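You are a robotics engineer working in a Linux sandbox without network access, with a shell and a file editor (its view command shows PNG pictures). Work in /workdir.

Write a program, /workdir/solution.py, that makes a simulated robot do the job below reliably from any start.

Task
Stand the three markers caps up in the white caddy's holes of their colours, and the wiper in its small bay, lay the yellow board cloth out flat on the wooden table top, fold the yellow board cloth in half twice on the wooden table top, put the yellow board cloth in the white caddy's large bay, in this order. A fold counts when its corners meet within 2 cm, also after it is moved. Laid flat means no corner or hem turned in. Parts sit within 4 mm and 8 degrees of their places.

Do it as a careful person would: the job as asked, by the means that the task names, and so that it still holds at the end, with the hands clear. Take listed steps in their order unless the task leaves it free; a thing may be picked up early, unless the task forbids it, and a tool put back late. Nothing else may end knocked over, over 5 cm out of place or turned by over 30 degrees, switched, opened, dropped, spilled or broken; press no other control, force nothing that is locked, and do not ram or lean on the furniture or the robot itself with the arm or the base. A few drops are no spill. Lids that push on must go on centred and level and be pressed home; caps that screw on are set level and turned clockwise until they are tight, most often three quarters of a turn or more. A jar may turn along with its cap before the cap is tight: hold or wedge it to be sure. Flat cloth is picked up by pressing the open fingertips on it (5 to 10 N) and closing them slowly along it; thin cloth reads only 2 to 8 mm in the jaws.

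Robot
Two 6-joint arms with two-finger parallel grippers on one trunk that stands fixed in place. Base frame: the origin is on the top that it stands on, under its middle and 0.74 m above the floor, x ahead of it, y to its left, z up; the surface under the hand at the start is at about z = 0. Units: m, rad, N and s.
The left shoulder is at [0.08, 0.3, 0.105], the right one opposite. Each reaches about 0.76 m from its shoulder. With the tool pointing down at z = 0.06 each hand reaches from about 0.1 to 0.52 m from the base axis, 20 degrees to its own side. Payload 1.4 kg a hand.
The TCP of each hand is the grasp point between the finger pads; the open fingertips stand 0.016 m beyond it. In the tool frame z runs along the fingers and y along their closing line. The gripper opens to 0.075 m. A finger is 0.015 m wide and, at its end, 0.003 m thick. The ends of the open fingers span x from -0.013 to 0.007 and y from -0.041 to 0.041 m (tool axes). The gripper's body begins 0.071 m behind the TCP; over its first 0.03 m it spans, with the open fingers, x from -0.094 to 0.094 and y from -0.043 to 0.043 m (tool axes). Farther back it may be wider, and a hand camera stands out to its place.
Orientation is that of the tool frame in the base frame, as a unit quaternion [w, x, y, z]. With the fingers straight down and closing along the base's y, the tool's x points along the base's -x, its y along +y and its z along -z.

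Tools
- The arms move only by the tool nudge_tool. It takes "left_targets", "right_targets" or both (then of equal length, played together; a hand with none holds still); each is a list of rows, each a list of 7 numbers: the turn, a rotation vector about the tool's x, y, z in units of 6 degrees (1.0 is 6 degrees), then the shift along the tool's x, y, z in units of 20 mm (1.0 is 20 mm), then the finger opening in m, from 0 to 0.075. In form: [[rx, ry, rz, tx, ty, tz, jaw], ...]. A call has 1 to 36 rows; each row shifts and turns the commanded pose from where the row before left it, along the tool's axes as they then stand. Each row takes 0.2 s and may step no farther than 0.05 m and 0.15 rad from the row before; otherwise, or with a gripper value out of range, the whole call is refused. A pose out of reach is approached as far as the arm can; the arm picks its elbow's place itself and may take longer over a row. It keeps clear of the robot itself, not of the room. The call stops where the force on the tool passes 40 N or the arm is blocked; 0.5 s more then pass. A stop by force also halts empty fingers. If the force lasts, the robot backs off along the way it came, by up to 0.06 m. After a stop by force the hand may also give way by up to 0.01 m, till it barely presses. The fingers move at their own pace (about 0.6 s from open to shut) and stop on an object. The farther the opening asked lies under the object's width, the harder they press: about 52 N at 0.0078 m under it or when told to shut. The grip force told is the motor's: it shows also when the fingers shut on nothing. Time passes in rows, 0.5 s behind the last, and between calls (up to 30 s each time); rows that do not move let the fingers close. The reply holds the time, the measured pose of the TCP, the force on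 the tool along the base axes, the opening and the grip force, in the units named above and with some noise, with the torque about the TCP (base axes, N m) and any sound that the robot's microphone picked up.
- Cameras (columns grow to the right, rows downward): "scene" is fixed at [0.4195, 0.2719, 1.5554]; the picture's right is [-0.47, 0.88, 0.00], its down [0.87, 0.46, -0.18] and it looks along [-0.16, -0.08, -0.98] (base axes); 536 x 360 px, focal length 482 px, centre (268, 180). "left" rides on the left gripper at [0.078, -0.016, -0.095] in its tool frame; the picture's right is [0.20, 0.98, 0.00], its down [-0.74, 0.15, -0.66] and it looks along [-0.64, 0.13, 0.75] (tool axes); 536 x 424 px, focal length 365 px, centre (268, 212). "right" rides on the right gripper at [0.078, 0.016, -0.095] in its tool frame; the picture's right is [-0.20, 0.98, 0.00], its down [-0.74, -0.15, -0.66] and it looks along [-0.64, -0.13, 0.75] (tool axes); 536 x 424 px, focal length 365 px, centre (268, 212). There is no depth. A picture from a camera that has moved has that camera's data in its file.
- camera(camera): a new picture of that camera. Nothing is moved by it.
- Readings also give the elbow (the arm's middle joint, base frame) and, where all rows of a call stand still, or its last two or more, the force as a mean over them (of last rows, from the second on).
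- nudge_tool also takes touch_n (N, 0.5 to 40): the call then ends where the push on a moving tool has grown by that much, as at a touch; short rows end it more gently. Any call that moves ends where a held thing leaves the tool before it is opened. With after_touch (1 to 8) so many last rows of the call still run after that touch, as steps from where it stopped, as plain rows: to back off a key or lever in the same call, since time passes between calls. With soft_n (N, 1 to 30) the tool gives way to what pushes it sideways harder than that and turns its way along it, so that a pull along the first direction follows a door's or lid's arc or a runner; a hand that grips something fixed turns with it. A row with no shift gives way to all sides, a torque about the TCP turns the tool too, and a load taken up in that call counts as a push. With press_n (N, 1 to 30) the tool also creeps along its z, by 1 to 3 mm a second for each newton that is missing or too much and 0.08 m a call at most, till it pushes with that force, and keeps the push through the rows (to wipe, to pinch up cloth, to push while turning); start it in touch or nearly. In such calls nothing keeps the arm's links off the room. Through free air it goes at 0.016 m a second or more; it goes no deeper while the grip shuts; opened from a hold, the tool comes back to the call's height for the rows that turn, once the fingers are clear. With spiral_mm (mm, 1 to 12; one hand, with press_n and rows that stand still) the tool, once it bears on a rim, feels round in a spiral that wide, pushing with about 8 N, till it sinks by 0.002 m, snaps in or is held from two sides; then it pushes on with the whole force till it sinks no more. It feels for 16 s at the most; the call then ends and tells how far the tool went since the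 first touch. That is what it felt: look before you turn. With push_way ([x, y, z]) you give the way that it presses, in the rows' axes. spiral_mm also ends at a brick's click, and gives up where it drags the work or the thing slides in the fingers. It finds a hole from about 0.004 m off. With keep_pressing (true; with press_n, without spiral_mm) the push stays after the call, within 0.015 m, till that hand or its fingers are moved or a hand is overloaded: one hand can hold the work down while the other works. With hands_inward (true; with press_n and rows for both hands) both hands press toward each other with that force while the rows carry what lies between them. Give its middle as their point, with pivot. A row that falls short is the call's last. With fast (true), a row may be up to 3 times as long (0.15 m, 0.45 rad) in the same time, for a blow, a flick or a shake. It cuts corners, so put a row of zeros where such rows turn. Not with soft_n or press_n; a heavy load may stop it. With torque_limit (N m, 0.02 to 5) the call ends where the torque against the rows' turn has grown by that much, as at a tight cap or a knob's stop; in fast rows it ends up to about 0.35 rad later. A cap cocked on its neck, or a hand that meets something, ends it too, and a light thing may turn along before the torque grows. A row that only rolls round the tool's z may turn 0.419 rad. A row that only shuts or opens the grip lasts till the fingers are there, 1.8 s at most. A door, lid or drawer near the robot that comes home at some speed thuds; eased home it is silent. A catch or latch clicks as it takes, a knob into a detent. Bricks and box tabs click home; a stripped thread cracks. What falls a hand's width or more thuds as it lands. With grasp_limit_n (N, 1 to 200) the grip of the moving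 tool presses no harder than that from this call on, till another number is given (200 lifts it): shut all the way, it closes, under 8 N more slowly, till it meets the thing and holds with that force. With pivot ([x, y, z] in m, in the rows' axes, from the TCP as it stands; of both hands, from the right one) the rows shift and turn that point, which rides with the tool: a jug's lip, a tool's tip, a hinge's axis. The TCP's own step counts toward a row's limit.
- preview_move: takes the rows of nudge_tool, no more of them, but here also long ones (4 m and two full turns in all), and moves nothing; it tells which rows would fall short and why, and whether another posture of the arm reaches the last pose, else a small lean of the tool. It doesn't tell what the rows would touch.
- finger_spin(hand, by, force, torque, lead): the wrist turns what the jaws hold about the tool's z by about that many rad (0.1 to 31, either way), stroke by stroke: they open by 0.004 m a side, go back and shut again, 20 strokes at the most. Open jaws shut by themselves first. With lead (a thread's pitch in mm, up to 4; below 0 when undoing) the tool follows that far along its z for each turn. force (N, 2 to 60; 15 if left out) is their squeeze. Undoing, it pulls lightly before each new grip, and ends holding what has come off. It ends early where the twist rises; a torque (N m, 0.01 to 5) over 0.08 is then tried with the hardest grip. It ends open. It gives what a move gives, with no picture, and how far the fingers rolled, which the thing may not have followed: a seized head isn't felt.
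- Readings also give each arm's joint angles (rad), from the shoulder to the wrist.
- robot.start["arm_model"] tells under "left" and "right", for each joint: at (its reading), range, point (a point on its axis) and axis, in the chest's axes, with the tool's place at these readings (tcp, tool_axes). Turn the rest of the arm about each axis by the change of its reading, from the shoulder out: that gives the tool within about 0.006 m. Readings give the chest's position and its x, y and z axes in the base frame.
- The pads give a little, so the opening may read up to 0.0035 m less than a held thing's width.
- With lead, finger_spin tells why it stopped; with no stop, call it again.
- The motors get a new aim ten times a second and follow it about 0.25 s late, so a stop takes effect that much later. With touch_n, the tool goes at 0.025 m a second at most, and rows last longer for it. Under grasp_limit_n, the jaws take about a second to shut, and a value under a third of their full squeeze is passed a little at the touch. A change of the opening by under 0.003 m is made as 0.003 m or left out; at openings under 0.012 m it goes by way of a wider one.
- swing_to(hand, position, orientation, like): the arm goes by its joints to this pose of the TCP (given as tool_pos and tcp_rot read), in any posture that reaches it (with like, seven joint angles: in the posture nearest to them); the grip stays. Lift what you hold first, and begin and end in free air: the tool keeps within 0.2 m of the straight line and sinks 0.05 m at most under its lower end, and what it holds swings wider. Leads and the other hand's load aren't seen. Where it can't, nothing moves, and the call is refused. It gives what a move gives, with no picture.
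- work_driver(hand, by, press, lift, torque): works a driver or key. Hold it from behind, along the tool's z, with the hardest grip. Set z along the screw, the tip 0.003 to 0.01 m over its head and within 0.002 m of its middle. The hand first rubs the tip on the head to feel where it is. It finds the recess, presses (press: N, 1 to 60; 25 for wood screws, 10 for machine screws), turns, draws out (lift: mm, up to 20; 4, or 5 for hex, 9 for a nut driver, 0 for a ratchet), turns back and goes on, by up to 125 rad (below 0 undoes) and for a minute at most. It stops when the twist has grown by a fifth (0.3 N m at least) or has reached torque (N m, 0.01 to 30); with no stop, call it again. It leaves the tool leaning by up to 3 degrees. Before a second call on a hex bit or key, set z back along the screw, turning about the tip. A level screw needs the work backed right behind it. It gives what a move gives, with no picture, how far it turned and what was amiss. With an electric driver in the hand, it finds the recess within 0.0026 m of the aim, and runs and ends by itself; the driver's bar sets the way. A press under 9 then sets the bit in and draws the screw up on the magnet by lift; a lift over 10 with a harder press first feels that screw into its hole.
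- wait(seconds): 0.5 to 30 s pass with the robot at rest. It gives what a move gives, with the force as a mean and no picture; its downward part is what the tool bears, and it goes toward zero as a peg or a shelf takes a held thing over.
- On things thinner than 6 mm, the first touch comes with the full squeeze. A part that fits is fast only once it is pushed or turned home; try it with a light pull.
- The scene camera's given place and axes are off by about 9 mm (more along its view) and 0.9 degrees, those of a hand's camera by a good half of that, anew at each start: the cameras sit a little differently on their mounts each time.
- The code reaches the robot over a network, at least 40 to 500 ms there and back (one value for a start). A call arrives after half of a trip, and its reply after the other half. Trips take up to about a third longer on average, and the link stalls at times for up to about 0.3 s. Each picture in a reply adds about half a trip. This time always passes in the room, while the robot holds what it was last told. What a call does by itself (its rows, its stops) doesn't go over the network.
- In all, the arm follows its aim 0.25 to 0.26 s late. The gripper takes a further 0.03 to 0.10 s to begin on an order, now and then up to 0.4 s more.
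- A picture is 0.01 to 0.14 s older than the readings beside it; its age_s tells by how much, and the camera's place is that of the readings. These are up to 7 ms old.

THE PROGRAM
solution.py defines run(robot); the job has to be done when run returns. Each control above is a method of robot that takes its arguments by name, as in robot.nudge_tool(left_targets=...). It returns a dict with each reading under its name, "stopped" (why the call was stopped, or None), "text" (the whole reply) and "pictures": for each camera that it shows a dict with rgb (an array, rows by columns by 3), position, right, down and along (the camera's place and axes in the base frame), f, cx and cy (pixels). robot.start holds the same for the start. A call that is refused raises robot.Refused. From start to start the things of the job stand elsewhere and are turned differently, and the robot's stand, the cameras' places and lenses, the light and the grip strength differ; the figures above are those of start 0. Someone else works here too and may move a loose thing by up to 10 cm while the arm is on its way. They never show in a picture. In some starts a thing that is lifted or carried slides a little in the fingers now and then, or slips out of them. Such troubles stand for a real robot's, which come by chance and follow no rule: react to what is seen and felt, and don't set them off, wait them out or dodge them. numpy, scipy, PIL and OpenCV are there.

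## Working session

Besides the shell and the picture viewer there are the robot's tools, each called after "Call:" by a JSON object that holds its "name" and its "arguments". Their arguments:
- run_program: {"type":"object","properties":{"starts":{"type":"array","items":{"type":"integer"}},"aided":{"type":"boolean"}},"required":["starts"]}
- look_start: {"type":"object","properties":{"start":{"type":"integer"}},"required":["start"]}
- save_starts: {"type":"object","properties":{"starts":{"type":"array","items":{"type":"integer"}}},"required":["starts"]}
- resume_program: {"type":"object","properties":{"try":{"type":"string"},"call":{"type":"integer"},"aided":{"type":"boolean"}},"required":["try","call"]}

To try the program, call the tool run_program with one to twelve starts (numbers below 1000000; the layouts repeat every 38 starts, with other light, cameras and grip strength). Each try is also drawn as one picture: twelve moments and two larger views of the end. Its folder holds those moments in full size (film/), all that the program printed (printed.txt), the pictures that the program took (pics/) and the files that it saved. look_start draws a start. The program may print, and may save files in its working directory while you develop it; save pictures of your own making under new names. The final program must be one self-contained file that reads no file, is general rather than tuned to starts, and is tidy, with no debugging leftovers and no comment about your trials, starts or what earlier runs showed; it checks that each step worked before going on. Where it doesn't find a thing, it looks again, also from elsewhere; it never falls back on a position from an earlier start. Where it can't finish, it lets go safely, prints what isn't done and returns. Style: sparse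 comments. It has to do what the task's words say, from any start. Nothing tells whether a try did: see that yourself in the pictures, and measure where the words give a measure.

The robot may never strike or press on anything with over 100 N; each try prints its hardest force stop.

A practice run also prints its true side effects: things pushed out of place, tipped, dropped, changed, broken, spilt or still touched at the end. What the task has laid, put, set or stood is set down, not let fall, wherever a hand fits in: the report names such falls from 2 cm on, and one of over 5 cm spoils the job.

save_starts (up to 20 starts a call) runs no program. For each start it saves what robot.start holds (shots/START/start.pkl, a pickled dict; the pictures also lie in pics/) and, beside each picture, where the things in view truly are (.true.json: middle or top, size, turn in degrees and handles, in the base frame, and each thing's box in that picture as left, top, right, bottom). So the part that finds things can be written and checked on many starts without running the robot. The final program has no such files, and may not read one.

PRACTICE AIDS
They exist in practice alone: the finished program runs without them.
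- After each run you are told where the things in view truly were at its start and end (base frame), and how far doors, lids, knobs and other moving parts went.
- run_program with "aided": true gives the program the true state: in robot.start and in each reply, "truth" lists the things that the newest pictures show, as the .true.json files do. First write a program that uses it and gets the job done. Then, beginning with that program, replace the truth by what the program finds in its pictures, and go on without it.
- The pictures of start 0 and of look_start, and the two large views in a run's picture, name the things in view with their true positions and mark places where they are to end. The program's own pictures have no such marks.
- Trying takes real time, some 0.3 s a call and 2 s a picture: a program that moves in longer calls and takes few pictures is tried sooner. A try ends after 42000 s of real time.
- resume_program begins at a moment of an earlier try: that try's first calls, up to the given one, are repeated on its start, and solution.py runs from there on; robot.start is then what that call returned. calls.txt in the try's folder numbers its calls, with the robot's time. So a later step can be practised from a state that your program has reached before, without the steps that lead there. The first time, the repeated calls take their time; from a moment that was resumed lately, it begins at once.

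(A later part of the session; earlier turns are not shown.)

View /workdir/view/a.png

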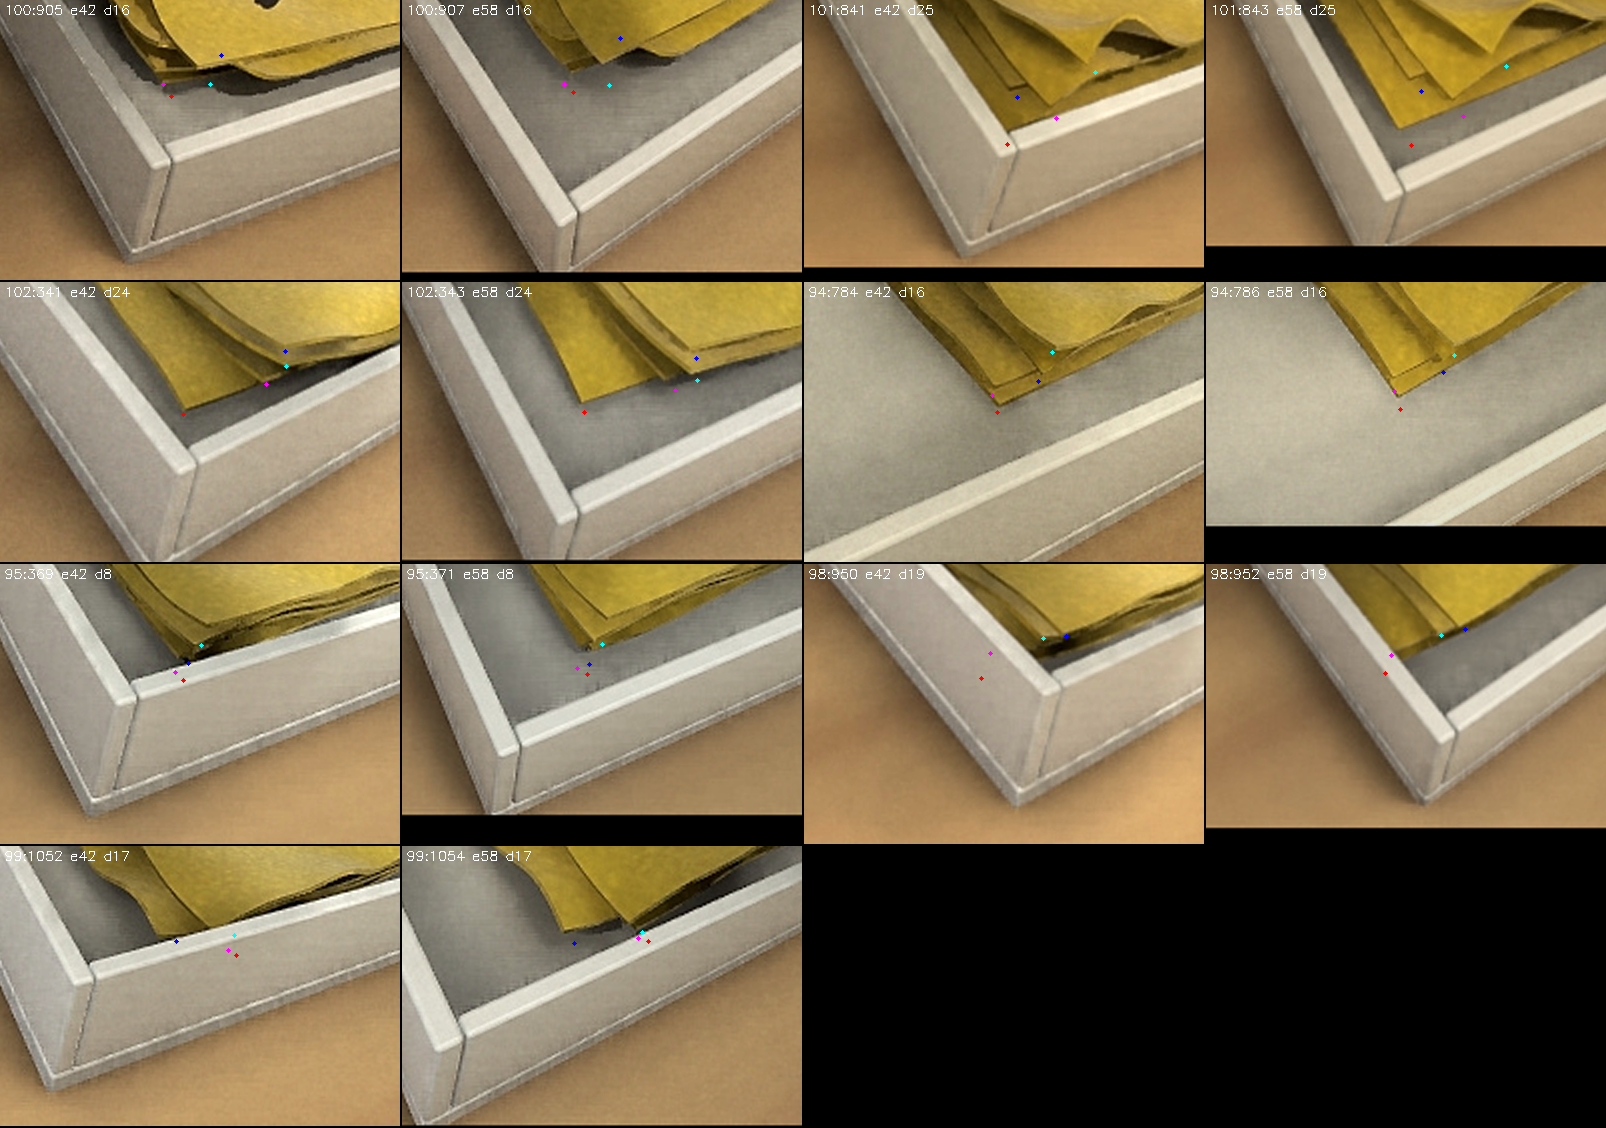

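```bash
cd /workdir; cat dev/src/h_outline.py dev/src/i_hands.py
```

```text
CLOTH_SIDE = 0.295
TABLE = Plan((-0.05, 0.65), (-0.3, 0.9), 0.002)


def top_view(views, colours, z):
    """How like the colours each cell of the table is, and how far off the nearest camera that saw it was."""
    total, weights = 0, 1e-9
    for view in views:
        eye = view.camera.position
        weight = (TABLE.draw(view, view.clear, z) > 0.99) / ((TABLE.x - eye[0]) ** 2 + (TABLE.y - eye[1]) ** 2 + eye[2] ** 2) ** 4
        total = total + weight * TABLE.draw(view, np.max([view.likeness(colour) for colour in colours], 0), z)
        weights = weights + weight
    return total / weights, np.float32(weights ** -0.125)


class Corner:
    """A corner of the cloth's outline: its tip, the ways along its edges and into it, and where these edges would meet."""

    def __init__(self, tip, lines):
        self.tip, self.edges, self.apex = tip, [way for _, way in lines], crossing(lines)[0]
        self.inward = unit(sum(self.edges))
        self.is_square = abs(self.edges[0] @ self.edges[1]) < 0.35


class Outline:
    """The cloth's outline on the table, pieced together from views."""

    def __init__(self, views, z=0.002):
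        yellow, ranges = top_view(views, ["yellow"], z)
        self.mask = cv2.morphologyEx(np.uint8(yellow > 0.5), cv2.MORPH_OPEN, np.ones((3, 3), np.uint8))
        contours = cv2.findContours(cv2.morphologyEx(self.mask, cv2.MORPH_CLOSE, np.ones((7, 7), np.uint8)),
                                    cv2.RETR_EXTERNAL, cv2.CHAIN_APPROX_NONE)[0]
        cells = max(contours, key=cv2.contourArea)[:, 0] if contours else np.zeros((1, 2), np.int32)
        self.share = cv2.contourArea(cells) * (TABLE.step / CLOTH_SIDE) ** 2
        self.found = self.share > 0.015
        cells = ndimage.gaussian_filter1d(cells.astype(float), 1.0, axis=0, mode="wrap")
        closed = np.r_[cells, cells[:1]]
        lengths = np.r_[0, np.cumsum(np.linalg.norm(np.diff(closed, axis=0), axis=1))]
        cells = np.stack([np.interp(np.arange(0, lengths[-1] + 1e-6, 1.0), lengths, column) for column in closed.T], 1)
        self.points = np.c_[TABLE.to_table(cells), np.zeros(len(cells))]
        self.ranges = sample(cv2.dilate(ranges, np.ones((5, 5), np.uint8)), cells, 10.0)
        self.seen = self.ranges < 2

    def stretch(self, index, steps):
        return (index + steps) % len(self.points)

    def inward(self, index):
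        behind, ahead = self.points[self.stretch(index, np.array([-12, 12]))]
        return unit(np.cross(ahead - behind, UP))

    def corner(self, index, steps=range(3, 20)):
        lines = []
        for sign in (-1, 1):
            points = self.points[self.stretch(index, sign * np.array(steps))]
            way = np.linalg.svd(points - points.mean(0), full_matrices=False)[2][0]
            lines.append((points.mean(0), way * np.sign(way @ (points[-1] - points[0]))))
        return Corner(self.points[index], lines)

    def tip(self, way):
        """The corner that reaches farthest this way, or None if it is not in sight."""
        index = int(np.argmax(self.points @ way))
        return self.corner(index) if self.found and self.seen[self.stretch(index, np.arange(-4, 5))].all() else None

    def edge(self, near, inward, radius=0.03):
        """Where the outline crosses the line that runs inward through this point, or None."""
        offsets = self.points[self.seen] - at_height(near, 0)
        along = offsets[(np.abs(offsets @ np.cross(UP, inward)) < 0.012) & (np.abs(offsets @ inward) < radius)] @ inward
        return at_height(near, 0) + inward * np.median(along) if self.found and len(along) > 2 else None

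    def cover(self, quad, side, width):
        """How much of the band along this side of the quad is covered."""
        ends = quad.corners[[side, side - 3]]
        band = np.zeros_like(self.mask)
        cv2.fillPoly(band, [np.int32(TABLE.to_cells(np.r_[ends, ends[::-1] + width * quad.inward[side]]))], 1)
        return np.sum(band * self.mask) / band.sum()

    def quad(self, ahead):
        """The four outermost corners, for sides that run about along and across this way."""
        angle = rad(cv2.minAreaRect(np.float32(self.points[:, :2] * 1000))[2])
        ahead = heading(bearing(ahead) + wrap(angle - bearing(ahead), np.pi / 2))
        return Quad(self, [int(np.argmax(self.points @ (x * ahead + y * np.cross(UP, ahead))))
                           for x, y in ((-1, 1), (-1, -1), (1, -1), (1, 1))])


def cloth_middle(view):
    outline = Outline([view])
    return outline.points.mean(0) if outline.share > 0.06 else None


class Quad:
    """Corners: near left, near right, far right, far left. Side k runs from corner k to the next one."""

    def __init__(self, outline, indices):
        ends, self.share = [outline.corner(index, range(4, 25)) for index in indices], outline.share
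        self.corners = np.array([end.apex if end.is_square and distance(end.apex, end.tip) < 0.015 else end.tip for end in ends])
        self.blunts = np.array([distance(outline.corner(index, range(12, 36)).apex, outline.points[index]) for index in indices])
        sides = np.roll(self.corners, -1, 0) - self.corners
        self.lengths = np.linalg.norm(sides, axis=1)
        self.along = sides / (self.lengths[:, None] + 1e-9)
        self.inward = np.cross(UP, self.along)
        self.skews = np.abs(np.arcsin((self.along * np.roll(self.along, 1, 0)).sum(1).clip(-1, 1)))
        depths = np.abs(((outline.points[:, None] - self.corners) * self.inward).sum(2))
        self.dents = np.array([depths[depths.argmin(1) == k, k].max(initial=0) for k in range(4)])

    def on_side(self, k, inset):
        """The point of side k that is this far from its first corner or, below zero, from its second one."""
        return self.corners[(k + (inset < 0)) % 4] + self.along[k] * inset

    def measures(self, depth, width, slack, dent):
        """Whether it is a rectangle of this size."""
        return (np.abs(self.lengths - [width, depth, width, depth]).max() < slack and self.dents.max() < dent
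                and self.skews.max() < rad(10))


FINGER_END = np.array([0.003, 0, TIP])
UPRIGHT = STILL = np.zeros(3)
WRIST_TURN = rad(102)
BACKED = frame([0, 0, -0.03], np.eye(3))


def tips_of(arm):
    return apply(arm.pose, FINGER_END)


def tilt_of(arm):
    """The turn that takes an upright hand to this one the shortest way."""
    fingers = arm.pose[:3, 2]
    return unit(np.cross(-UP, fingers)) * np.arccos(np.clip(-fingers[2], -1, 1))


def yaw_of(arm):
    return bearing(-rot(-tilt_of(arm)) @ arm.pose[:3, 0])


def toward(way, angle):
    """The tilt that swings the fingertips this way."""
    return np.cross(way, UP) * angle


def with_tips_at(point, axes):
    return frame(point - axes @ FINGER_END, axes)


def downward(poses):
    """The way down in the axes of hands that are posed alike."""
    return unit(sum(-pose[2, :3] for pose in poses)).tolist()


def holds_cloth(arm):
    return arm.jaw == 0 and arm.width > 0.00015 and arm.squeeze > 4


def hanging_tip(view, line):
    """Where the lowest point of the hanging cloth is seen, as far off as this upright line, and how wide the cloth looks
    just above it; or None. Cloth seen at a glancing angle is as pale as wood, so only what is above the horizon counts."""
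    camera = view.camera
    way, rays = at_height(line - camera.position, 0), camera.rays(np.dstack(np.indices(view.clear.shape)[::-1]))
    points = camera.position + rays * (way @ way / np.maximum(rays @ way, 1e-6))[..., None]
    aside = (points - line) @ np.cross(UP, unit(way))
    zone = (view.clear > 0.5) & (np.abs(aside) < 0.13) & (points[..., 2] > camera.position[2] - 0.004)
    labels, count = ndimage.label(zone & (view.likeness("yellowish") > 0.5))
    cloth = (labels > 0) & (np.bincount(labels[view.likeness("yellow") > 0.5], minlength=count + 1)[labels] >= 30)
    if not cloth.any():
        return None
    points, aside = points[cloth], aside[cloth]
    lowest = points[:, 2].argmin()
    band = (np.abs(points[:, 2] - points[lowest, 2] - 0.018) < 0.002) & (np.abs(aside - aside[lowest]) < 0.04)
    return points[lowest], np.ptp(aside[band]) if band.any() else 0.0


def edge_on(sights):
    """The yaw along which a flap looks narrowest, from ways that it was seen along and its widths."""
    yaws = rad(np.arange(0, 180, 5))
    shapes = np.abs(np.sin(yaws[:, None] - [bearing(way) for _, way, _ in sights])) + 0.15
    return yaws[np.argmax(shapes @ [width for *_, width in sights] / np.linalg.norm(shapes, axis=1))]


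class Grasp:
    """Where to take the cloth: across a point of its outline, closing along the way inward. One fingertip comes down
    on the table, a gap before the outline, the other one so deep on the cloth. With no yaw given it may close askew."""

    def __init__(self, point, inward, depth=0.021, gap=0.008, tilt=rad(2.8), yaw=None, lean=0.0):
        self.point, self.inward, self.yaw, self.lean = point, inward, yaw, lean
        self.jaw, self.gap, self.tilt = depth + gap, gap, tilt

    def poses(self, arm):
        out, is_free = unit(self.point - arm.base), self.yaw is None
        wanted = bearing(out) if is_free else self.yaw
        options = (product((0, 15, -15, 30, -30, 45, -45), (0, 5, -5, 10, -10, 15, 20, 25, -15, -20), (0, 180)) if is_free
                   else product((0, 10, -10, 20, -20), range(0, 25, 4), [0]))
        for turn, lean, flip in rad(sorted(options, key=lambda option: np.abs(option) @ [1.5, 1.2, 0.1])):
            inward = rot(turn * UP) @ self.inward
            yaw = wanted + wrap(bearing(inward) + np.pi / 2 - wanted, np.pi) + flip
            axes = rot(toward(inward, self.tilt)) @ pointing(UP, yaw, self.lean + lean)[:3, :3]
            yield with_tips_at(self.point - inward * self.gap + axes[:, 1] * np.sign(axes[:, 1] @ inward) * self.jaw / 2, axes)


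def first_in_reach(arm, poses, margin):
    """The first of these grasps that the hand can hover over, press down in and lift."""
    for pose in poses:
        joints = arm.solve(pose @ BACKED, margin=margin)
        if joints is not None and all(arm.solve(shifted(pose, z * UP), joints, margin) is not None for z in (-0.003, 0.014)):
            return pose
    raise Setback(f"the {arm.side} hand cannot reach the cloth")


class Hands:
    """Looks at, pinches and carries cloth."""

    def __init__(self, bench):
        self.bench, self.body = bench, bench.body
        self.left, self.right = bench.left, bench.right

    def postures(self, arm, rows):
        """Joint readings for rows of fingertip position, yaw and tilt, leaning outward by as little more as it takes."""
        route, lean = [arm.joints], 0.0
        for row in rows:
            out, axes = unit(at_height(row, 0) - arm.base), rot(row[4:]) @ pointing(UP, row[3])[:3, :3]
            for lean in np.arange(max(lean - rad(7.5), 0), rad(116), rad(2.5)):
                joints = arm.solve(with_tips_at(row[:3], rot(toward(out, lean)) @ axes), route[-1], 0.06)
                if joints is not None:
                    break
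            else:
                raise Setback(f"the {arm.side} hand cannot reach {np.round(row[:3], 2)}")
            route.append(joints)
        return route

    def carry(self, routes, speed=0.15):
        """Moves the fingertips in straight lines through each arm's list of (point, yaw, tilt)."""
        stops = {arm: np.array([np.hstack(stop) for stop in [(tips_of(arm), yaw_of(arm), tilt_of(arm))] + route])
                 for arm, route in routes.items()}
        counts = np.max([np.linalg.norm(np.diff(rows[:, :3], axis=0), axis=1) for rows in stops.values()], 0) // 0.03 + 1
        joints = {}
        for arm, rows in stops.items():
            out = np.array([bearing(row[:3] - arm.base) for row in rows])
            rows[:, 3] = out + wrap(rows[:, 3] - out)
            rows[1:, 3] = np.clip(rows[:, 3], out - WRIST_TURN, out + WRIST_TURN)[1:]
            joints[arm] = self.postures(arm, np.concatenate([np.linspace(a, b, int(count) + 1)[1:]
                                                             for a, b, count in zip(rows, rows[1:], counts)]))
        holding, done = [arm for arm in routes if holds_cloth(arm)], 0
        for _ in range(3):
            stopped = self.body.follow({arm: route[min(done + 1, len(route) - 1):] for arm, route in joints.items()}, speed)
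            if not all(map(holds_cloth, holding)):
                raise Setback("the cloth slipped out")
            if not stopped:
                return
            done = int(np.argmin(sum(np.linalg.norm(np.subtract(route, arm.joints), axis=1) for arm, route in joints.items())))
        raise Setback(stopped)

    def shift(self, arms, step):
        self.carry({arm: [(tips_of(arm) + step, yaw_of(arm), tilt_of(arm))] for arm in arms})

    def let_go(self, arms, jaw=0.04, aside=STILL):
        """Opens the jaws and lifts the hands. Moving aside meanwhile gives a hem room to spring flat."""
        self.body.grip({arm: 0.013 if aside.any() else jaw for arm in arms})
        for arm in arms:
            arm.jaw = jaw
        if aside.any():
            self.shift(arms, aside)
        self.shift(arms, 0.05 * UP + aside)

    def touch(self, places, z):
        """Lays the shut fingertips on each arm's point. They come in an arc, going the given way, to push over what stands up."""
        for arm in places:
            arm.jaw = 0.004
        for arc in ([(0.03, 0.04)], [(0.024, 0.026), (0.012, 0.012), (0, 0), (0, -0.001)]):
            self.carry({arm: [(at_height(point - way * back, z + height), yaw_of(arm), tilt_of(arm)) for back, height in arc]
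                        for arm, (point, way) in places.items()}, 0.1)

    def pat(self, places, z):
        self.touch(places, z - 0.004)
        self.shift(places, 0.035 * UP)

    def stroke(self, routes):
        """Slides the fingertips through each arm's steps, pressing lightly, and lifts them."""
        counts = np.max([np.linalg.norm(route, axis=1) for route in routes.values()], 0) // 0.011 + 1
        paths = {arm: np.cumsum([STILL] * 3 + [step / count for step, count in zip(route, counts) for _ in range(int(count))], 0)
                 for arm, route in routes.items()}
        self.body.play({arm: [shifted(arm.read_pose, step) for step in path] for arm, path in paths.items()},
                       press_n=2, push_way=downward(arm.pose for arm in routes))
        self.body.play({arm: [shifted(arm.read_pose, height * UP) for height in (0.015, 0.03, 0.05)] for arm in routes})

    def sight(self, arm, corner, way, out, z):
        """Where a corner that points this way and outward truly is, as far as the hand's camera shows it."""
        outline = Outline([self.look(arm)], z)
        hem, tip = outline.edge(corner - 0.024 * out, -way, 0.045), outline.tip(way + out)
        if hem is not None:
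            corner = corner + way * ((hem - corner) @ way)
        if tip is not None and distance(tip.tip, corner) < 0.025:
            corner = corner + out * ((tip.tip - corner) @ out + 0.002)
        return corner

    def scoop(self, grasps, z=0.002):
        """Takes the cloth; a hand that has closed on nothing tries again, a little deeper."""
        missed = grasps
        for _ in range(3):
            poses = self.hover(missed, z)
            self.pinch(missed, poses)
            missed = {arm: grasp for arm, grasp in grasps.items() if not holds_cloth(arm)}
            if not missed:
                return
            for grasp in missed.values():
                grasp.jaw += 0.004
        raise Setback("the fingers closed on nothing")

    def hover(self, grasps, z):
        """Brings the open hands over their grasps and looks where the outline is. Returns the poses to press in."""
        for arm, grasp in grasps.items():
            arm.jaw = grasp.jaw
        self.body.travel({arm: first_in_reach(arm, grasp.poses(arm), 0.04) @ BACKED for arm, grasp in grasps.items()})
        poses = {}
        for arm, grasp in grasps.items():
            grasp.point = Outline([self.look(arm)], z).edge(grasp.point, grasp.inward)
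            if grasp.point is None:
                raise Setback("the cloth has moved")
            axes = arm.pose[:3, :3]
            poses[arm] = first_in_reach(arm, sorted(grasp.poses(arm), key=lambda pose: distance(pose[:3, :3], axes)), 0.0)
        return poses

    def pinch(self, grasps, poses):
        """Presses the open fingertips down, closes them and lifts them a little."""
        body = self.body
        body.glide({arm: [shifted(pose, 0.01 * UP), shifted(pose, -0.003 * UP)] for arm, pose in poses.items()}, 0.07)
        press = dict(press_n=6, push_way=downward(poses.values()))
        body.grip({arm: arm.jaw for arm in poses}, 2, **press)
        for arm, grasp in grasps.items():
            grasp.point = at_height(tips_of(arm), 0) + grasp.inward * ((grasp.point - tips_of(arm)) @ grasp.inward)
        for rows in (1, 2, 2, 2):
            if not body.grip({arm: 0.0 for arm in poses}, rows, **press):
                break
        # Pressing leaves the aim far under the table top; a call of its own brings it back.
        lift = ((0.012, 0), (0.024, 0.002), (0.034, 0.007))
        body.play({arm: [shifted(arm.read_pose, height * UP + slack * grasp.inward) for height, slack in lift] for arm, grasp in grasps.items()})

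    def shovel(self, arm, point, inward, z):
        """Slides one finger, nearly flat, under a fold, shuts the jaws and turns the hand upright. No layer is dragged."""
        body, grasp = self.body, Grasp(point, inward, 0.038, 0.012, yaw=bearing(inward) + np.pi / 2)
        self.hover({arm: grasp}, z)
        grasp.tilt = rad(68)
        pose = first_in_reach(arm, grasp.poses(arm), 0.04)
        try:
            body.go(arm, shifted(pose, 0.025 * UP))
            body.go(arm, shifted(pose, 0.002 * UP), speed=0.05)
            press = dict(press_n=2, push_way=downward([pose]))
            body.grip({arm: arm.jaw}, 2, **press)
            body.play({arm: [shifted(arm.read_pose, inward * 0.038 * min(k / 7, 1)) for k in range(1, 9)]}, **press)
            body.play({arm: [shifted(arm.read_pose, -0.0012 * k * UP) for k in range(1, 5)]}, [0.75, 0.5, 0.25, 0])
            body.grip({arm: 0.0})
            if not holds_cloth(arm) or arm.width < 0.0025:
                body.grip({arm: 0.02})
                body.go(arm, shifted(arm.pose, -0.045 * inward), speed=0.08)
                raise Setback("the finger did not get under the cloth")
        finally:
            self.carry({arm: [(at_height(tips_of(arm) - back * inward, 0.035), yaw_of(arm), tilt)
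                              for back, tilt in ((0.01, tilt_of(arm)), (0.03, UPRIGHT))]})

    def catch(self, arm, top):
        """Takes the lowest corner of the cloth that hangs from this point, with the jaws along its faces."""
        tip, out, sights, jammed = top - 0.35 * UP, bearing(top - arm.base), {}, np.inf
        arm.jaw = JAW_OPEN
        for count, turn in enumerate(rad([-25, 10, 45, 10] * 4)):
            self.body.travel({arm: arm.within_reach(pointing(tip - 0.125 * heading(out + turn) + 0.025 * UP, out + turn, rad(75)))})
            view = self.look(arm)
            eye, seen, miss = view.camera.position, hanging_tip(view, tip), np.inf
            if seen is None or seen[0][2] < eye[2]:
                tip = tip + 0.07 * UP if seen is None else seen[0] - 0.04 * UP
            else:
                sights[turn] = (eye, unit(seen[0] - eye), seen[1])
                tip, miss = crossing([sight[:2] for sight in sights.values()]) if len(sights) > 1 else (seen[0], np.inf)
            tip = np.clip(tip, top - [0.08, 0.08, 0.42], top + [0.08, 0.08, -0.2])
            if len(sights) == 3 and miss < 0.006 + 0.0006 * count:
                jammed, sights = self.close_on(arm, tip, edge_on(sights.values()), jammed), {}
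                if holds_cloth(arm):
                    return
        raise Setback("the hanging corner was not caught")

    def close_on(self, arm, tip, best, jammed):
        """Shuts the jaws on the hanging tip, along a yaw near the best one, which it returns. The hand comes from below,
        so that it pushes nothing aside, and lets go unless it holds the tip flat."""
        options = product(bearing(tip - arm.base) + rad(np.arange(-55, 61, 5)), rad([116, 110, 104, 98, 90]))
        for yaw, lean in sorted(options, key=lambda way: abs(wrap(way[0] - best, np.pi)) - 2 * way[1] + (abs(way[0] - jammed) < 0.6)):
            axes = pointing(UP, yaw, lean)[:3, :3]
            grasp = frame(tip - axes @ [0.003, 0, 0], axes)
            back = shifted(grasp, -0.1 * heading(yaw) - 0.015 * UP)
            postures = (arm.solve(pose, margin=0.06) for pose in (grasp, back))
            if apply(back, HAND_POINTS)[:, 2].min() > 0.065 and all(
                    joints is not None and self.body.gap(self.left.joints, joints) > ARM_GAP for joints in postures):
                self.body.travel({arm: back})
                self.body.go(arm, grasp, speed=0.08)
                self.body.play({arm: [arm.read_pose] * 4}, [0.75, 0.5, 0.25, 0])
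                if not holds_cloth(arm) or arm.width > 0.0045:
                    self.body.grip({arm: JAW_OPEN})
                    self.body.go(arm, back)
                return yaw
        raise Setback("the hanging corner is out of reach")

    def look(self, arm=None):
        view = self.bench.look(arm)
        for other in (self.left, self.right):
            if other is not arm:
                view.hide(other.skeleton(other.joints), 0.055)
        return view

    def viewpoint(self, arm, point):
        """Joint readings that have the point in the upper half of the picture, clear of the fingers."""
        out, near = bearing(point - arm.base), 0.215 - distance(point[:2], arm.base[:2])
        yaw = out - np.sign(arm.base[1]) * rad(75) * (near > 0)
        for lean in rad(np.arange(0, 60, 3)):
            pose = pointing(0.125 * UP, yaw, lean)
            eye = pose @ arm.mount
            ray = eye[:3, :3] @ [0, -0.28, 1]
            pose = shifted(pose, at_height(point - eye[:3, 3] + ray * eye[2, 3] / ray[2], 0) + max(near, 0) * heading(out))
            joints = arm.solve(self.body.over_posts(pose), margin=0.04)
            if joints is not None:
                return joints
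        raise Setback(f"the {arm.side} hand cannot look at {np.round(point, 2)}")

    def look_at(self, points):
        """A view of each arm's point."""
        postures = {arm: self.viewpoint(arm, point) for arm, point in points.items()}
        if len(points) > 1 and self.body.gap(postures[self.left], postures[self.right]) < ARM_GAP:
            return [view for arm in points for view in self.look_at({arm: points[arm]})]
        for arm in points:
            arm.jaw = JAW_OPEN
        self.body.travel(postures)
        return [self.look(arm) for arm in points]

    def look_around(self, points, divide=0.08):
        """Views of all the points, each by the arm on its side of the divide."""
        queues = {self.left: [p for p in points if p[1] > divide], self.right: [p for p in points if p[1] <= divide]}
        views = []
        while any(queues.values()):
            views += self.look_at({arm: queue.pop(0) for arm, queue in queues.items() if queue})
        return views

    def measure(self, points, z=0.002, divide=0.08):
        """The cloth's whole outline. The looks begin at these points."""
        views, visited = self.look_around(points, divide), list(points)
        if not views or not Outline(views).found:
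            self.look()
            self.bench.views = self.bench.views[:1]
            visited.append(self.bench.search("cloth", cloth_middle, ["yellow"]))
            views += self.look_around(visited[-1:], divide)
        for _ in range(5):
            outline = Outline(views, z)
            blind = outline.points[outline.ranges > 0.4]
            novelty = np.linalg.norm(blind[:, None] - visited, axis=2).min(1)
            if len(blind) < 12 or novelty.max() < 0.05:
                break
            visited.append(blind[np.argsort(novelty)[len(blind) * 3 // 4]])
            views += self.look_around(visited[-1:], divide)
        return Outline(views, z)

    def find_tip(self, arm, way, near):
        """The corner of the cloth that reaches farthest this way."""
        views = []
        for _ in range(5):
            views += self.look_at({arm: near})
            outline = Outline(views)
            corner = outline.tip(way)
            if corner is not None and distance(corner.tip, near) < 0.05:
                return corner
            near = outline.points[np.argmax(outline.points @ way)] if outline.found else near - 0.08 * way
        raise Setback("no corner was found")
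```

```bash
cd /workdir; cat dev/src/j_cloth.py dev/src/k_main.py; cat dev/exp_s7.py
```

```text
AHEAD, LEFT = heading(0), heading(np.pi / 2)
HEM_INSET, HEM_LEAN = 0.045, rad(17)
PASSES = 24


def square_at(middle, depth=CLOTH_SIDE, width=CLOTH_SIDE):
    return [middle + AHEAD * x * depth / 2 + LEFT * y * width / 2 for x, y in ((-1, 1), (-1, -1), (1, -1), (1, 1))]


class Cloth:
    """Spreads, folds and stows the cloth."""

    def __init__(self, bench):
        self.bench, self.body, self.hands = bench, bench.body, Hands(bench)
        self.left, self.right = bench.left, bench.right
        self.spot, self.table_edge, self.setbacks, self.lays, self.shares = None, None, 0, 0, []
        self.sides = cycle(rad([0, -50, 40]))

    def find_spot(self):
        """Picks the free place, before both arms and at the table's far edge, where the cloth is to lie."""
        views = self.hands.look_at({self.left: np.array([0.42, 0.2, 0]), self.right: np.array([0.3, -0.06, 0])})
        bare, ranges = top_view(views, ["wood", "yellow"], 0.0)
        blocked = cv2.morphologyEx(np.uint8((bare < 0.5) & (ranges < 2)), cv2.MORPH_OPEN, np.ones((5, 5), np.uint8)) > 0
        beyond = np.where(blocked & (TABLE.x > 0.35), TABLE.x, 0.5).min(1)
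        self.table_edge = float(np.median(beyond[np.abs(TABLE.y[:, 0] - 0.15) < 0.1]))
        x = self.table_edge - 0.017 - CLOTH_SIDE / 2
        clutter = TABLE.y[blocked & (np.abs(TABLE.x - x) < CLOTH_SIDE / 2) & (TABLE.y < 0.02)]
        self.spot = np.array([x, max(0.1, clutter.max(initial=-1) + 0.012 + CLOTH_SIDE / 2), 0])

    def lay(self, span, turning, aside=0.0, draw=0.025):
        """Lets the cloth hang from both hands and draws it over the table's edge onto its spot; from higher up, it comes nearer."""
        hands, left, right, (x, y, _) = self.hands, self.left, self.right, self.spot + aside * LEFT
        start, line = (tips_of(left) + tips_of(right)) / 2, bearing(tips_of(left) - tips_of(right))
        yaws = {arm: yaw_of(arm) + (np.pi / 2 - line) * (arm in turning) for arm in (left, right)}
        out, near = self.table_edge + 0.055, x - CLOTH_SIDE / 2 + 0.018
        span, self.lays = max(span, 0.175), self.lays + 1
        lean = HEM_LEAN + 3.5 * max(0.205 - span, 0)

        def abreast(*middles):
            return {arm: [(middle + sign * LEFT * span / 2, yaws[arm], toward(-sign * LEFT, lean)) for middle in middles]
                    for arm, sign in ((left, 1), (right, -1))}

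        halfway = heading((line + np.pi / 2) / 2) * span / 2
        lifts = {arm: [(at_height(start + sign * halfway, 0.16), yaw_of(arm), toward(-sign * unit(halfway), lean))]
                 for arm, sign in ((left, 1), (right, -1))}
        hands.carry({arm: lifts[arm] + route for arm, route in abreast((0.42, y, 0.34), (out, y, 0.34)).items()}, 0.2)
        hands.carry(abreast((out, y, 0.17), (near + max(0.055 - draw, 0), y, draw), (near, y, 0.012)), 0.2)
        hands.let_go([left, right], 0.034, -0.008 * AHEAD)

    def first_hold(self, outline, way):
        """A grasp on the outline, toward this way but within easy reach and away from the markers."""
        points = outline.points
        reach = np.linalg.norm(points - self.left.base, axis=1)
        flaws = [0.17 - reach, reach - 0.42, points[:, 0] - self.table_edge + 0.03]
        flaws += [0.17 - np.linalg.norm(points[:, :2] - post[:2], axis=1) for post in self.body.posts]
        best = int(np.argmax(points @ way))
        steps = np.abs(wrap(np.arange(len(points)) - best - 40 * (outline.share > 0.45), len(points)))
        index = int(np.argmin(steps * TABLE.step + 10 * np.maximum(flaws, 0).sum(0)))
        return Grasp(points[index], outline.inward(index), 0.028, tilt=rad(3.5))

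    def unfurl(self, outline):
        """Hung from any point, the cloth ends in a corner; hung from both of them, in a corner next to that one."""
        hands, left, right, (x, y, _) = self.hands, self.left, self.right, self.spot
        self.body.park(right)
        hands.scoop({left: self.first_hold(outline, heading(next(self.sides)))})
        top = self.spot + [0.025, 0, 0.6]
        hands.carry({left: [(at_height(tips_of(left), 0.25), yaw_of(left), UPRIGHT), (top, bearing(top - left.base), UPRIGHT)]}, 0.22)
        hands.catch(right, tips_of(left))
        reach, out = heading(rad(80)) * min(distance(tips_of(left), tips_of(right)) - 0.03, 0.3) / 2, self.table_edge + 0.07
        for middles in ([(x + 0.1, y + 0.07, 0.34), (out, y + 0.06, 0.32)], [(out, y + 0.06, 0.16), (x - 0.11, y + 0.08, 0.03)]):
            hands.carry({left: [(middle + reach, 0.0, UPRIGHT) for middle in middles],
                         right: [(middle - reach, rad(80), toward(heading(1.2), rad(25))) for middle in middles]}, 0.2)
        hands.let_go([left])
        third = hands.find_tip(left, np.cross(unit(reach), UP), np.array([x + 0.08, y + 0.04, 0]))
        hem = max(third.edges, key=lambda edge: edge @ (tips_of(right) - third.tip))
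        hands.scoop({left: Grasp(third.tip + 0.04 * hem, unit(third.inward - hem * (third.inward @ hem)))})
        self.lay(min(distance(tips_of(left), tips_of(right)) + 0.01, CLOTH_SIDE - 0.07), [left], 0.015, 0.09)

    def hem_grasps(self, quad, side, *how):
        """Both hands on the near or the far hem, away from its corners so that these stay flat."""
        return {arm: Grasp(quad.on_side(side, sign * HEM_INSET), quad.inward[side], *how, yaw=bearing(sign * quad.along[side]), lean=HEM_LEAN)
                for arm, sign in ((self.left, 1 - side), (self.right, side - 1))}

    def spread(self, outline, quad):
        """Lays the cloth anew from its better hem or, if it is bunched or that doesn't help, from scratch."""
        flaws = {side: abs(quad.lengths[side] - CLOTH_SIDE) + quad.dents[side] + 0.01 * (side == 0) for side in (0, 2)}
        sides = [0] if quad.corners[:, 0].max() > self.table_edge - 0.012 else sorted(flaws, key=flaws.get)
        side = sides[self.setbacks // 2 % len(sides)]
        needed = min(self.shares[-1] + 0.03, 0.9) if self.shares else 0.52
        if quad.share > needed and flaws[side] < 0.08 and self.setbacks < 4 and len(self.shares) < 5:
            self.hands.scoop(self.hem_grasps(quad, side))
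            span = max(distance(tips_of(self.left), tips_of(self.right)), min(quad.lengths[side], CLOTH_SIDE) - 2 * HEM_INSET)
            self.lay(span, [self.left, self.right])
            self.shares.append(quad.share)
        else:
            self.shares = []
            self.unfurl(outline)

    def stretch(self, corners, way, z, pulls=None):
        """Pats down the corners of a hem, pulls it along if asked, and strokes it out to them. Each arm has a corner and the way out to it."""
        self.hands.pat({arm: (corner - 0.011 * (out + way), unit(out + way)) for arm, (corner, out) in corners.items()}, z)
        self.hands.touch({arm: (corner - 0.06 * out - 0.014 * way, way) for arm, (corner, out) in corners.items()}, z)
        self.hands.stroke({arm: [pulls[arm] if pulls else STILL, 0.058 * out] for arm, (_, out) in corners.items()})

    def smooth(self, quad):
        """Pulls the open cloth square onto its spot and smooths its near hem."""
        grasps, skew = self.hem_grasps(quad, 0), bearing(quad.inward[0] - quad.inward[2])
        self.left.jaw = self.right.jaw = 0.004
        self.body.travel({arm: first_in_reach(arm, grasp.poses(arm), 0.04) @ BACKED for arm, grasp in grasps.items()})
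        points = np.array([grasp.point for grasp in grasps.values()])
        pulls = self.spot + (points - quad.corners.mean(0)) @ rot(skew * UP) - points
        pulls[:, 0] = np.maximum(pulls[:, 0] - max(pulls[:, 0].max(), 0), np.minimum(0.178 - points[:, 0], 0))
        pulls[:, 1] = np.clip(pulls[:, 1].mean(), -0.015, 0.015)
        self.stretch({self.left: (quad.corners[0], -quad.along[0]), self.right: (quad.corners[1], quad.along[0])},
                     -quad.inward[0], 0.002, dict(zip(grasps, pulls)))

    def fold_over(self, quad, side, grasps, z, peak, overhang):
        """Lays this side on the opposite one. The hem comes to lie beyond the fingertips, which stop short by that.
        Returns the way that it went and, for each arm, the corner and the way out to it."""
        hands, way, along = self.hands, unit(quad.inward[side] - quad.inward[side - 2]), -quad.along[side - 2]
        hands.scoop(grasps, z)
        insets = {arm: (grasp.point - quad.corners[side + (arm is self.right)]) @ quad.along[side] for arm, grasp in grasps.items()}
        outs = {arm: -along * np.sign(inset) for arm, inset in insets.items()}
        corners = {arm: quad.corners[side - 1 - (arm is self.right)] for arm in grasps}
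        yaws = {arm: yaw_of(arm) for arm in grasps}

        def swing(*places):
            ends = {arm: corners[arm] + along * insets[arm] - way * overhang[0] - outs[arm] * overhang[1] for arm in grasps}
            hands.carry({arm: [(grasp.point + (ends[arm] - grasp.point) * share + min(height, peak) * UP, yaws[arm], toward(-outs[arm], grasp.lean))
                               for share, height in places] for arm, grasp in grasps.items()}, 0.13)

        swing((0.12, 0.04), (0.25, 0.072), (0.5, 0.1), (0.72, 0.078))
        if len(grasps) == 1 and Outline([hands.look()], z).cover(quad, side, 0.055) > 0.08:
            swing((0.5, 0.1), (0.27, 0.07), (0.1, 0.03), (0.06, 0.011))
            hands.let_go(list(grasps), aside=-0.012 * way)
            raise Setback("a layer was left behind")
        for places in ([(0.95, 0.033), (1.0, 0.011)], [(1.0, 0.011)]):
            corners = {arm: hands.sight(arm, corners[arm], way, outs[arm], z) for arm in grasps}
            swing(*places)
        hands.let_go(list(grasps), aside=0.012 * way)
        return {arm: (corners[arm], outs[arm]) for arm in grasps}, way

    def fold_once(self, quad):
        """Lays the near half on the far half."""
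        self.shares = []
        self.stretch(*self.fold_over(quad, 0, self.hem_grasps(quad, 0, 0.016, 0.009), 0.002, 0.08, (0.015, 0)), 0.004)

    def fold_again(self, strip):
        """Lays the left half on the right half."""
        self.body.park(self.right)
        grasp = Grasp(strip.on_side(3, 0.068), strip.inward[3], 0.023, tilt=rad(4.7))
        corners, way = self.fold_over(strip, 3, {self.left: grasp}, 0.004, 0.04, (0.009, 0.003))
        for inset, approach in ((HEM_INSET, 0), (0.011, 1)):
            self.hands.pat({arm: (corner - inset * out - 0.011 * way, unit(way + approach * out)) for arm, (corner, out) in corners.items()}, 0.008)

    def stow(self, packet):
        """Draws the folded cloth by its spine over the rim and into the bay."""
        hands, arm = self.hands, self.left
        self.body.park(self.right)
        self.bench.caddy_in(self.bench.look_over(arm, apply(self.bench.caddy, LARGE_BAY), back=0.13))
        bay, across = self.bay(), self.bench.caddy[:3, 1]
        hands.shovel(arm, packet.on_side(3, packet.lengths[3] / 2), packet.inward[3], 0.006)
        way = across * np.sign(across[1])
        yaw = yaw_of(arm) + wrap(bearing(way) - bearing(-packet.inward[3]))
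        first = (at_height(tips_of(arm), 0.045) - 0.02 * packet.inward[3], yaw_of(arm), UPRIGHT)
        hands.carry({arm: [first] + [(bay + way * s + z * UP, yaw, UPRIGHT) for s, z in ((-0.25, 0.04), (-0.13, 0.06), (-0.03, 0.06))]})
        hands.carry({arm: [(bay + way * s + z * UP, yaw, UPRIGHT) for s, z in ((0.016, 0.04), (0.038, 0.018))]}, 0.08)
        hands.let_go([arm], 0.03)

    def slide(self, middle, goal):
        """Draws the folded cloth along under one fingertip, which shifts no layer."""
        arm, way = self.left, unit(goal - middle)
        point = middle + 0.03 * way
        arm.jaw = 0.004
        self.body.travel({arm: arm.within_reach(pointing(point + 0.075 * UP, bearing(point - arm.base)), margin=0.1)})
        self.hands.touch({arm: (point, STILL)}, 0.012)
        self.hands.stroke({arm: [goal - middle + 0.003 * way]})

    def bay(self):
        return at_height(apply(self.bench.caddy, LARGE_BAY), 0)

    def is_stowed(self, outline):
        inside = apply(inverse(self.bench.caddy), outline.points) - LARGE_BAY
        return outline.share > 0.18 and np.abs(inside[:, :2]).max() < BAY_HALF + 0.008

    def set_down(self):
        """Draws whatever is still held onto the table and takes the hands off it."""
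        arms = [self.left, self.right]
        high = [arm for arm in arms if arm.jaw == 0 and tips_of(arm)[2] > 0.07]
        with suppress(Setback):
            if len(high) == 1:
                self.body.park(self.right if self.left in high else self.left)
        if high:
            middle = np.mean([tips_of(arm) for arm in high], 0)
            places = {arm: self.spot + 0.8 * at_height(tips_of(arm) - middle, 0) for arm in high}
            ends = {arm: np.array([max(place[0] - 0.1, 0.21), place[1], 0.04]) for arm, place in places.items()}
            try:
                self.hands.carry({arm: [(point, yaw_of(arm), UPRIGHT) for point in (at_height(places[arm], middle[2]), ends[arm])] for arm in high})
            except Setback:
                with suppress(Setback):
                    self.body.travel({arm: arm.within_reach(pointing(end + TIP * UP, bearing(end - arm.base))) for arm, end in ends.items()}, 0.15)
        with suppress(Setback):
            self.hands.let_go(arms)

    def put_away(self):
        """Measures the cloth, takes the step that its shape calls for, and so on till it lies folded in the bay."""
        looks, folds, is_smooth = [], 0, False
        self.find_spot()
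        for _ in range(PASSES):
            try:
                outline = self.hands.measure(looks, (0.002, 0.004, 0.008)[folds], -0.1 if folds else 0.08)
                quad, middle = outline.quad(AHEAD), outline.points.mean(0)
                looks = square_at(self.spot - 0.03 * AHEAD, 0.23, 0.26)
                if folds == 2 and self.is_stowed(outline):
                    return
                if folds == 2 and middle[1] > 0.23:
                    looks = [self.bay() if distance(middle, self.bay()) < 0.12 else self.spot + 0.05 * AHEAD]
                    self.slide(middle, looks[0])
                elif folds == 2 and self.is_packet(quad) and self.setbacks < 4:
                    looks = [self.bay()]
                    self.stow(quad)
                elif folds and self.is_strip(quad) and self.setbacks < 4:
                    self.fold_again(quad)
                    folds, looks = 2, [quad.corners[2] - 0.07 * AHEAD + 0.04 * LEFT]
                elif is_smooth and self.is_flat(quad) and self.is_handy(quad):
                    self.fold_once(quad)
                    folds, looks = 1, list(quad.corners[2:] - 0.08 * AHEAD)
                elif not is_smooth and self.is_open(quad) and self.is_handy(quad):
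                    is_smooth = True
                    self.smooth(quad)
                else:
                    folds, is_smooth = 0, False
                    self.spread(outline, quad)
                self.setbacks = 0
            except Setback:
                self.setbacks += 1
                self.set_down()
        raise Failed("the cloth could not be folded and put away")

    def is_packet(self, quad):
        return quad.measures(CLOTH_SIDE / 2, CLOTH_SIDE / 2, 0.03, 0.025)

    def is_strip(self, quad):
        return quad.measures(CLOTH_SIDE / 2, CLOTH_SIDE, 0.025, 0.025)

    def is_open(self, quad):
        return quad.measures(CLOTH_SIDE, CLOTH_SIDE, 0.045, 0.03) and quad.share > 0.92

    def is_flat(self, quad):
        """The demands ease a little with each time that the cloth has been laid."""
        ease = 1 + 0.12 * max(self.lays - 5, 0)
        return (quad.measures(CLOTH_SIDE - 0.003, CLOTH_SIDE - 0.003, 0.014 * ease, 0.011 * ease) and quad.share > 0.92
                and quad.blunts.max() < 0.014 * ease and quad.skews.max() < rad(3.8) * ease)

    def is_handy(self, quad):
        xs = quad.corners[:, 0]
        return np.abs(quad.corners - square_at(self.spot)).max() < 0.065 and xs.min() > 0.166 and xs.max() < self.table_edge + 0.012


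def run(robot):
    bench = Bench(robot)
    parts, cloth = Parts(bench), Cloth(bench)
    steps = {"standing the markers in their holes": lambda: [parts.stand_marker(colour) for colour in bench.hole_colours[::-1]],
             "putting the wiper in its bay": parts.stow_wiper,
             "spreading, folding and stowing the cloth": cloth.put_away}
    try:
        bench.survey()
        for name in list(steps):
            steps[name]()
            del steps[name]
    except (Failed, robot.Refused) as error:
        print(f"Stopped: {error}. Not done: {'; '.join(steps)}.")
        with suppress(Failed, robot.Refused):
            (parts.put_back if len(steps) > 1 else cloth.set_down)()
    with suppress(Failed, robot.Refused):
        bench.body.park(bench.left, bench.right)
import random, os
from itertools import combinations
random.seed(os.urandom(8))
BEGAN = time.time(); CAP = 58 * 60; PASSES = 40
try: VAR = variant()
except Exception: VAR = dict(inset=68)
PRESSED = {}
_grip = Body.grip
def grip(self, jaws, rows=1, **o):
    r = _grip(self, jaws, rows, **o)
    if 'press_n' in o and min(jaws.values()) > 0: PRESSED.update({a: (a.pose, a.width) for a in jaws})
    return r
Body.grip = grip
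_pinch = Hands.pinch
def pinch(self, grasps, poses):
    edges = {a: g.point for a, g in grasps.items()}
    _pinch(self, grasps, poses)
    for a, g in grasps.items():
        P, w = PRESSED[a]; y = P[:3, 1] * np.sign(P[:3, 1] @ g.inward); tips = apply(P, FINGER_END)
        log('SCOOP', dict(kind=KIND[0], arm=a.side[0], n=COUNT['call'], depth=mm(g.jaw - g.gap), gap=mm(g.gap), tilt=round(float(np.degrees(g.tilt)), 1),
            io=round(float(g.inward @ unit(g.point - a.base)), 2), lean=int(np.degrees(np.arcsin(abs(P[2, 0])))), true_tilt=round(float(np.degrees(np.arcsin(y[2]))), 1),
            true_gap=round(float((edges[a] - tips) @ g.inward + w / 2) * 1000, 1), z=round(float(tips[2]) * 1000, 1), w=round(a.width * 1000, 1), held=bool(holds_cloth(a))))
Hands.pinch = pinch
KIND = ['job']; LAST = [None]
for _n in ('unfurl', 'spread', 'smooth', 'fold_once', 'fold_again', 'stow', 'slide', 'set_down'):
    spy(Cloth, _n, lambda s, *a, _n=_n: (KIND.__setitem__(0, _n), LAST.__setitem__(0, None)), lambda s, r, *a, _n=_n: LAST.__setitem__(0, _n))
def corners(bench):
    t = [t for t in bench.body.truth or [] if 'cloth' in t['name']]
    return np.array(t[0]['own_corners']) if t else None
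def peek(hands, arms, tag):
    log('  PEEK', KIND[0], tag, [(a.side[0], hands.bench.look(a).n, mm(tips_of(a))) for a in arms]); T(hands.bench, tag)
spy(Hands, 'pat', None, lambda s, r, places, z: peek(s, list(places)[:1], 'patted'))
spy(Hands, 'stroke', None, lambda s, r, routes: (log('  STROKE', [mm(x) for x in routes.values()]), peek(s, list(routes)[:1], 'stroked')))
spy(Cloth, 'fold_over', None, lambda s, r, *a: peek(s.hands, [s.left], 'before'))
spy(Hands, 'shovel', None, lambda s, r, arm, *a: (log('  SHOVEL w%.1f' % (arm.width * 1000)), peek(s, [arm], 'shovelled')))
spy(Hands, 'let_go', lambda s, arms, *a, **k: peek(s, arms, 'lowered') if KIND[0] == 'stow' else None)
_on_side = Quad.on_side
Quad.on_side = lambda s, k, inset: _on_side(s, k, VAR['inset'] / 1000 if inset == 0.068 else inset)
def peer(hands, arm, point, frm, elev, dist=0.16):
    eye = point + dist * (heading(frm) * np.cos(elev) + UP * np.sin(elev))
    for dy, lean, out in sorted(product(range(-30, 31, 10), range(-20, 61, 10), range(-10, 41, 10)), key=lambda o: abs(o[0]) + abs(o[2]) + .5 * abs(o[1] - (58 - np.degrees(elev)))):
        axes = rot(toward(unit(at_height(eye, 0) - arm.base), rad(out))) @ pointing(UP, frm + np.pi + rad(dy), rad(lean))[:3, :3]
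        pose = frame(eye - axes @ arm.mount[:3, 3], axes); u, v = Camera(pose @ arm.mount, hands.bench.views[0].picture if 0 else dict(f=365, cx=268, cy=212)).project(point)
        if 90 < u < 446 and 45 < v < 115 and apply(pose, HAND_POINTS)[:, 2].min() > 0.03 + 0.015 * (point[1] > 0.5):
            q = arm.solve(pose, margin=.05)
            if q is not None: return q
def closeups(cloth, arm, point, ways, tag):
    hands, body = cloth.hands, cloth.body
    for frm, elev in ways:
        try:
            q = peer(hands, arm, point, rad(frm), rad(elev)); arm.jaw = JAW_OPEN
            if q is None: log('  no closeup', tag, frm, elev); continue
            body.travel({arm: q}); log('  CLOSEUP', tag, arm.side[0], hands.look(arm).n, frm, elev, mm(point)); T(cloth.bench, 'closeup')
        except Setback as e: log('  closeup', e)
    body.park(arm)
_measure = Hands.measure; BAD = [False]
def measure(self, *a):
    cloth = CLOTH[0]; last, LAST[0], KIND[0] = LAST[0], None, 'job'; age = time.time() - BEGAN
    if age > CAP - 360 and last not in ('smooth', 'fold_once', 'fold_again', 'stow', 'slide') or age > CAP + 360: raise Failed('time')
    o = _measure(self, *a)
    try: extras(self, cloth, last, o)
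    except Exception: log(traceback.format_exc())
    return o
Hands.measure = measure
def extras(self, cloth, last, o):
    if last in ('fold_once', 'fold_again', 'stow', 'slide'):
        T(self.bench, 'RESULT ' + last); C = corners(self.bench); q = _quad(o, AHEAD); up = 0.005 * UP
        if C is not None: BAD[0] = max(distance(a, b) for a, b in combinations(C, 2)) > 0.021
        if last == 'fold_once' and cloth.is_strip(q):
            closeups(cloth, cloth.right, q.corners[2] + up, ((-45, 35), (-45, 50)), last)
            closeups(cloth, cloth.left, q.corners[3] + up, ((68, 35), (57, 50)), last)
        if last == 'fold_again' and _is_packet(cloth, q): closeups(cloth, cloth.right, q.corners[2] + up, ((-45, 25), (-45, 37), (-40, 52), (-75, 30)), last)
        if last == 'stow' and q.corners[2, 1] > 0.55: closeups(cloth, cloth.left, q.corners[2] + 2 * up, ((-45, 42), (-45, 58)), last)
_is_packet = Cloth.is_packet
def is_packet(s, q):
    r = _is_packet(s, q); log('  packet', r, 'ORACLE bad' * BAD[0]); return r and not (BAD[0] and time.time() - BEGAN < CAP - 20 * 60)
Cloth.is_packet = is_packet
spy(Cloth, 'is_stowed', None, lambda s, r, o: log('  stowed', r))
spy(Cloth, 'fold_once', lambda s, *a: S(s.bench, 'FLAT'))
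CLOTH = []
spy(Cloth, 'put_away', lambda s, *a: CLOTH.append(s))
run = guarded(run)
```

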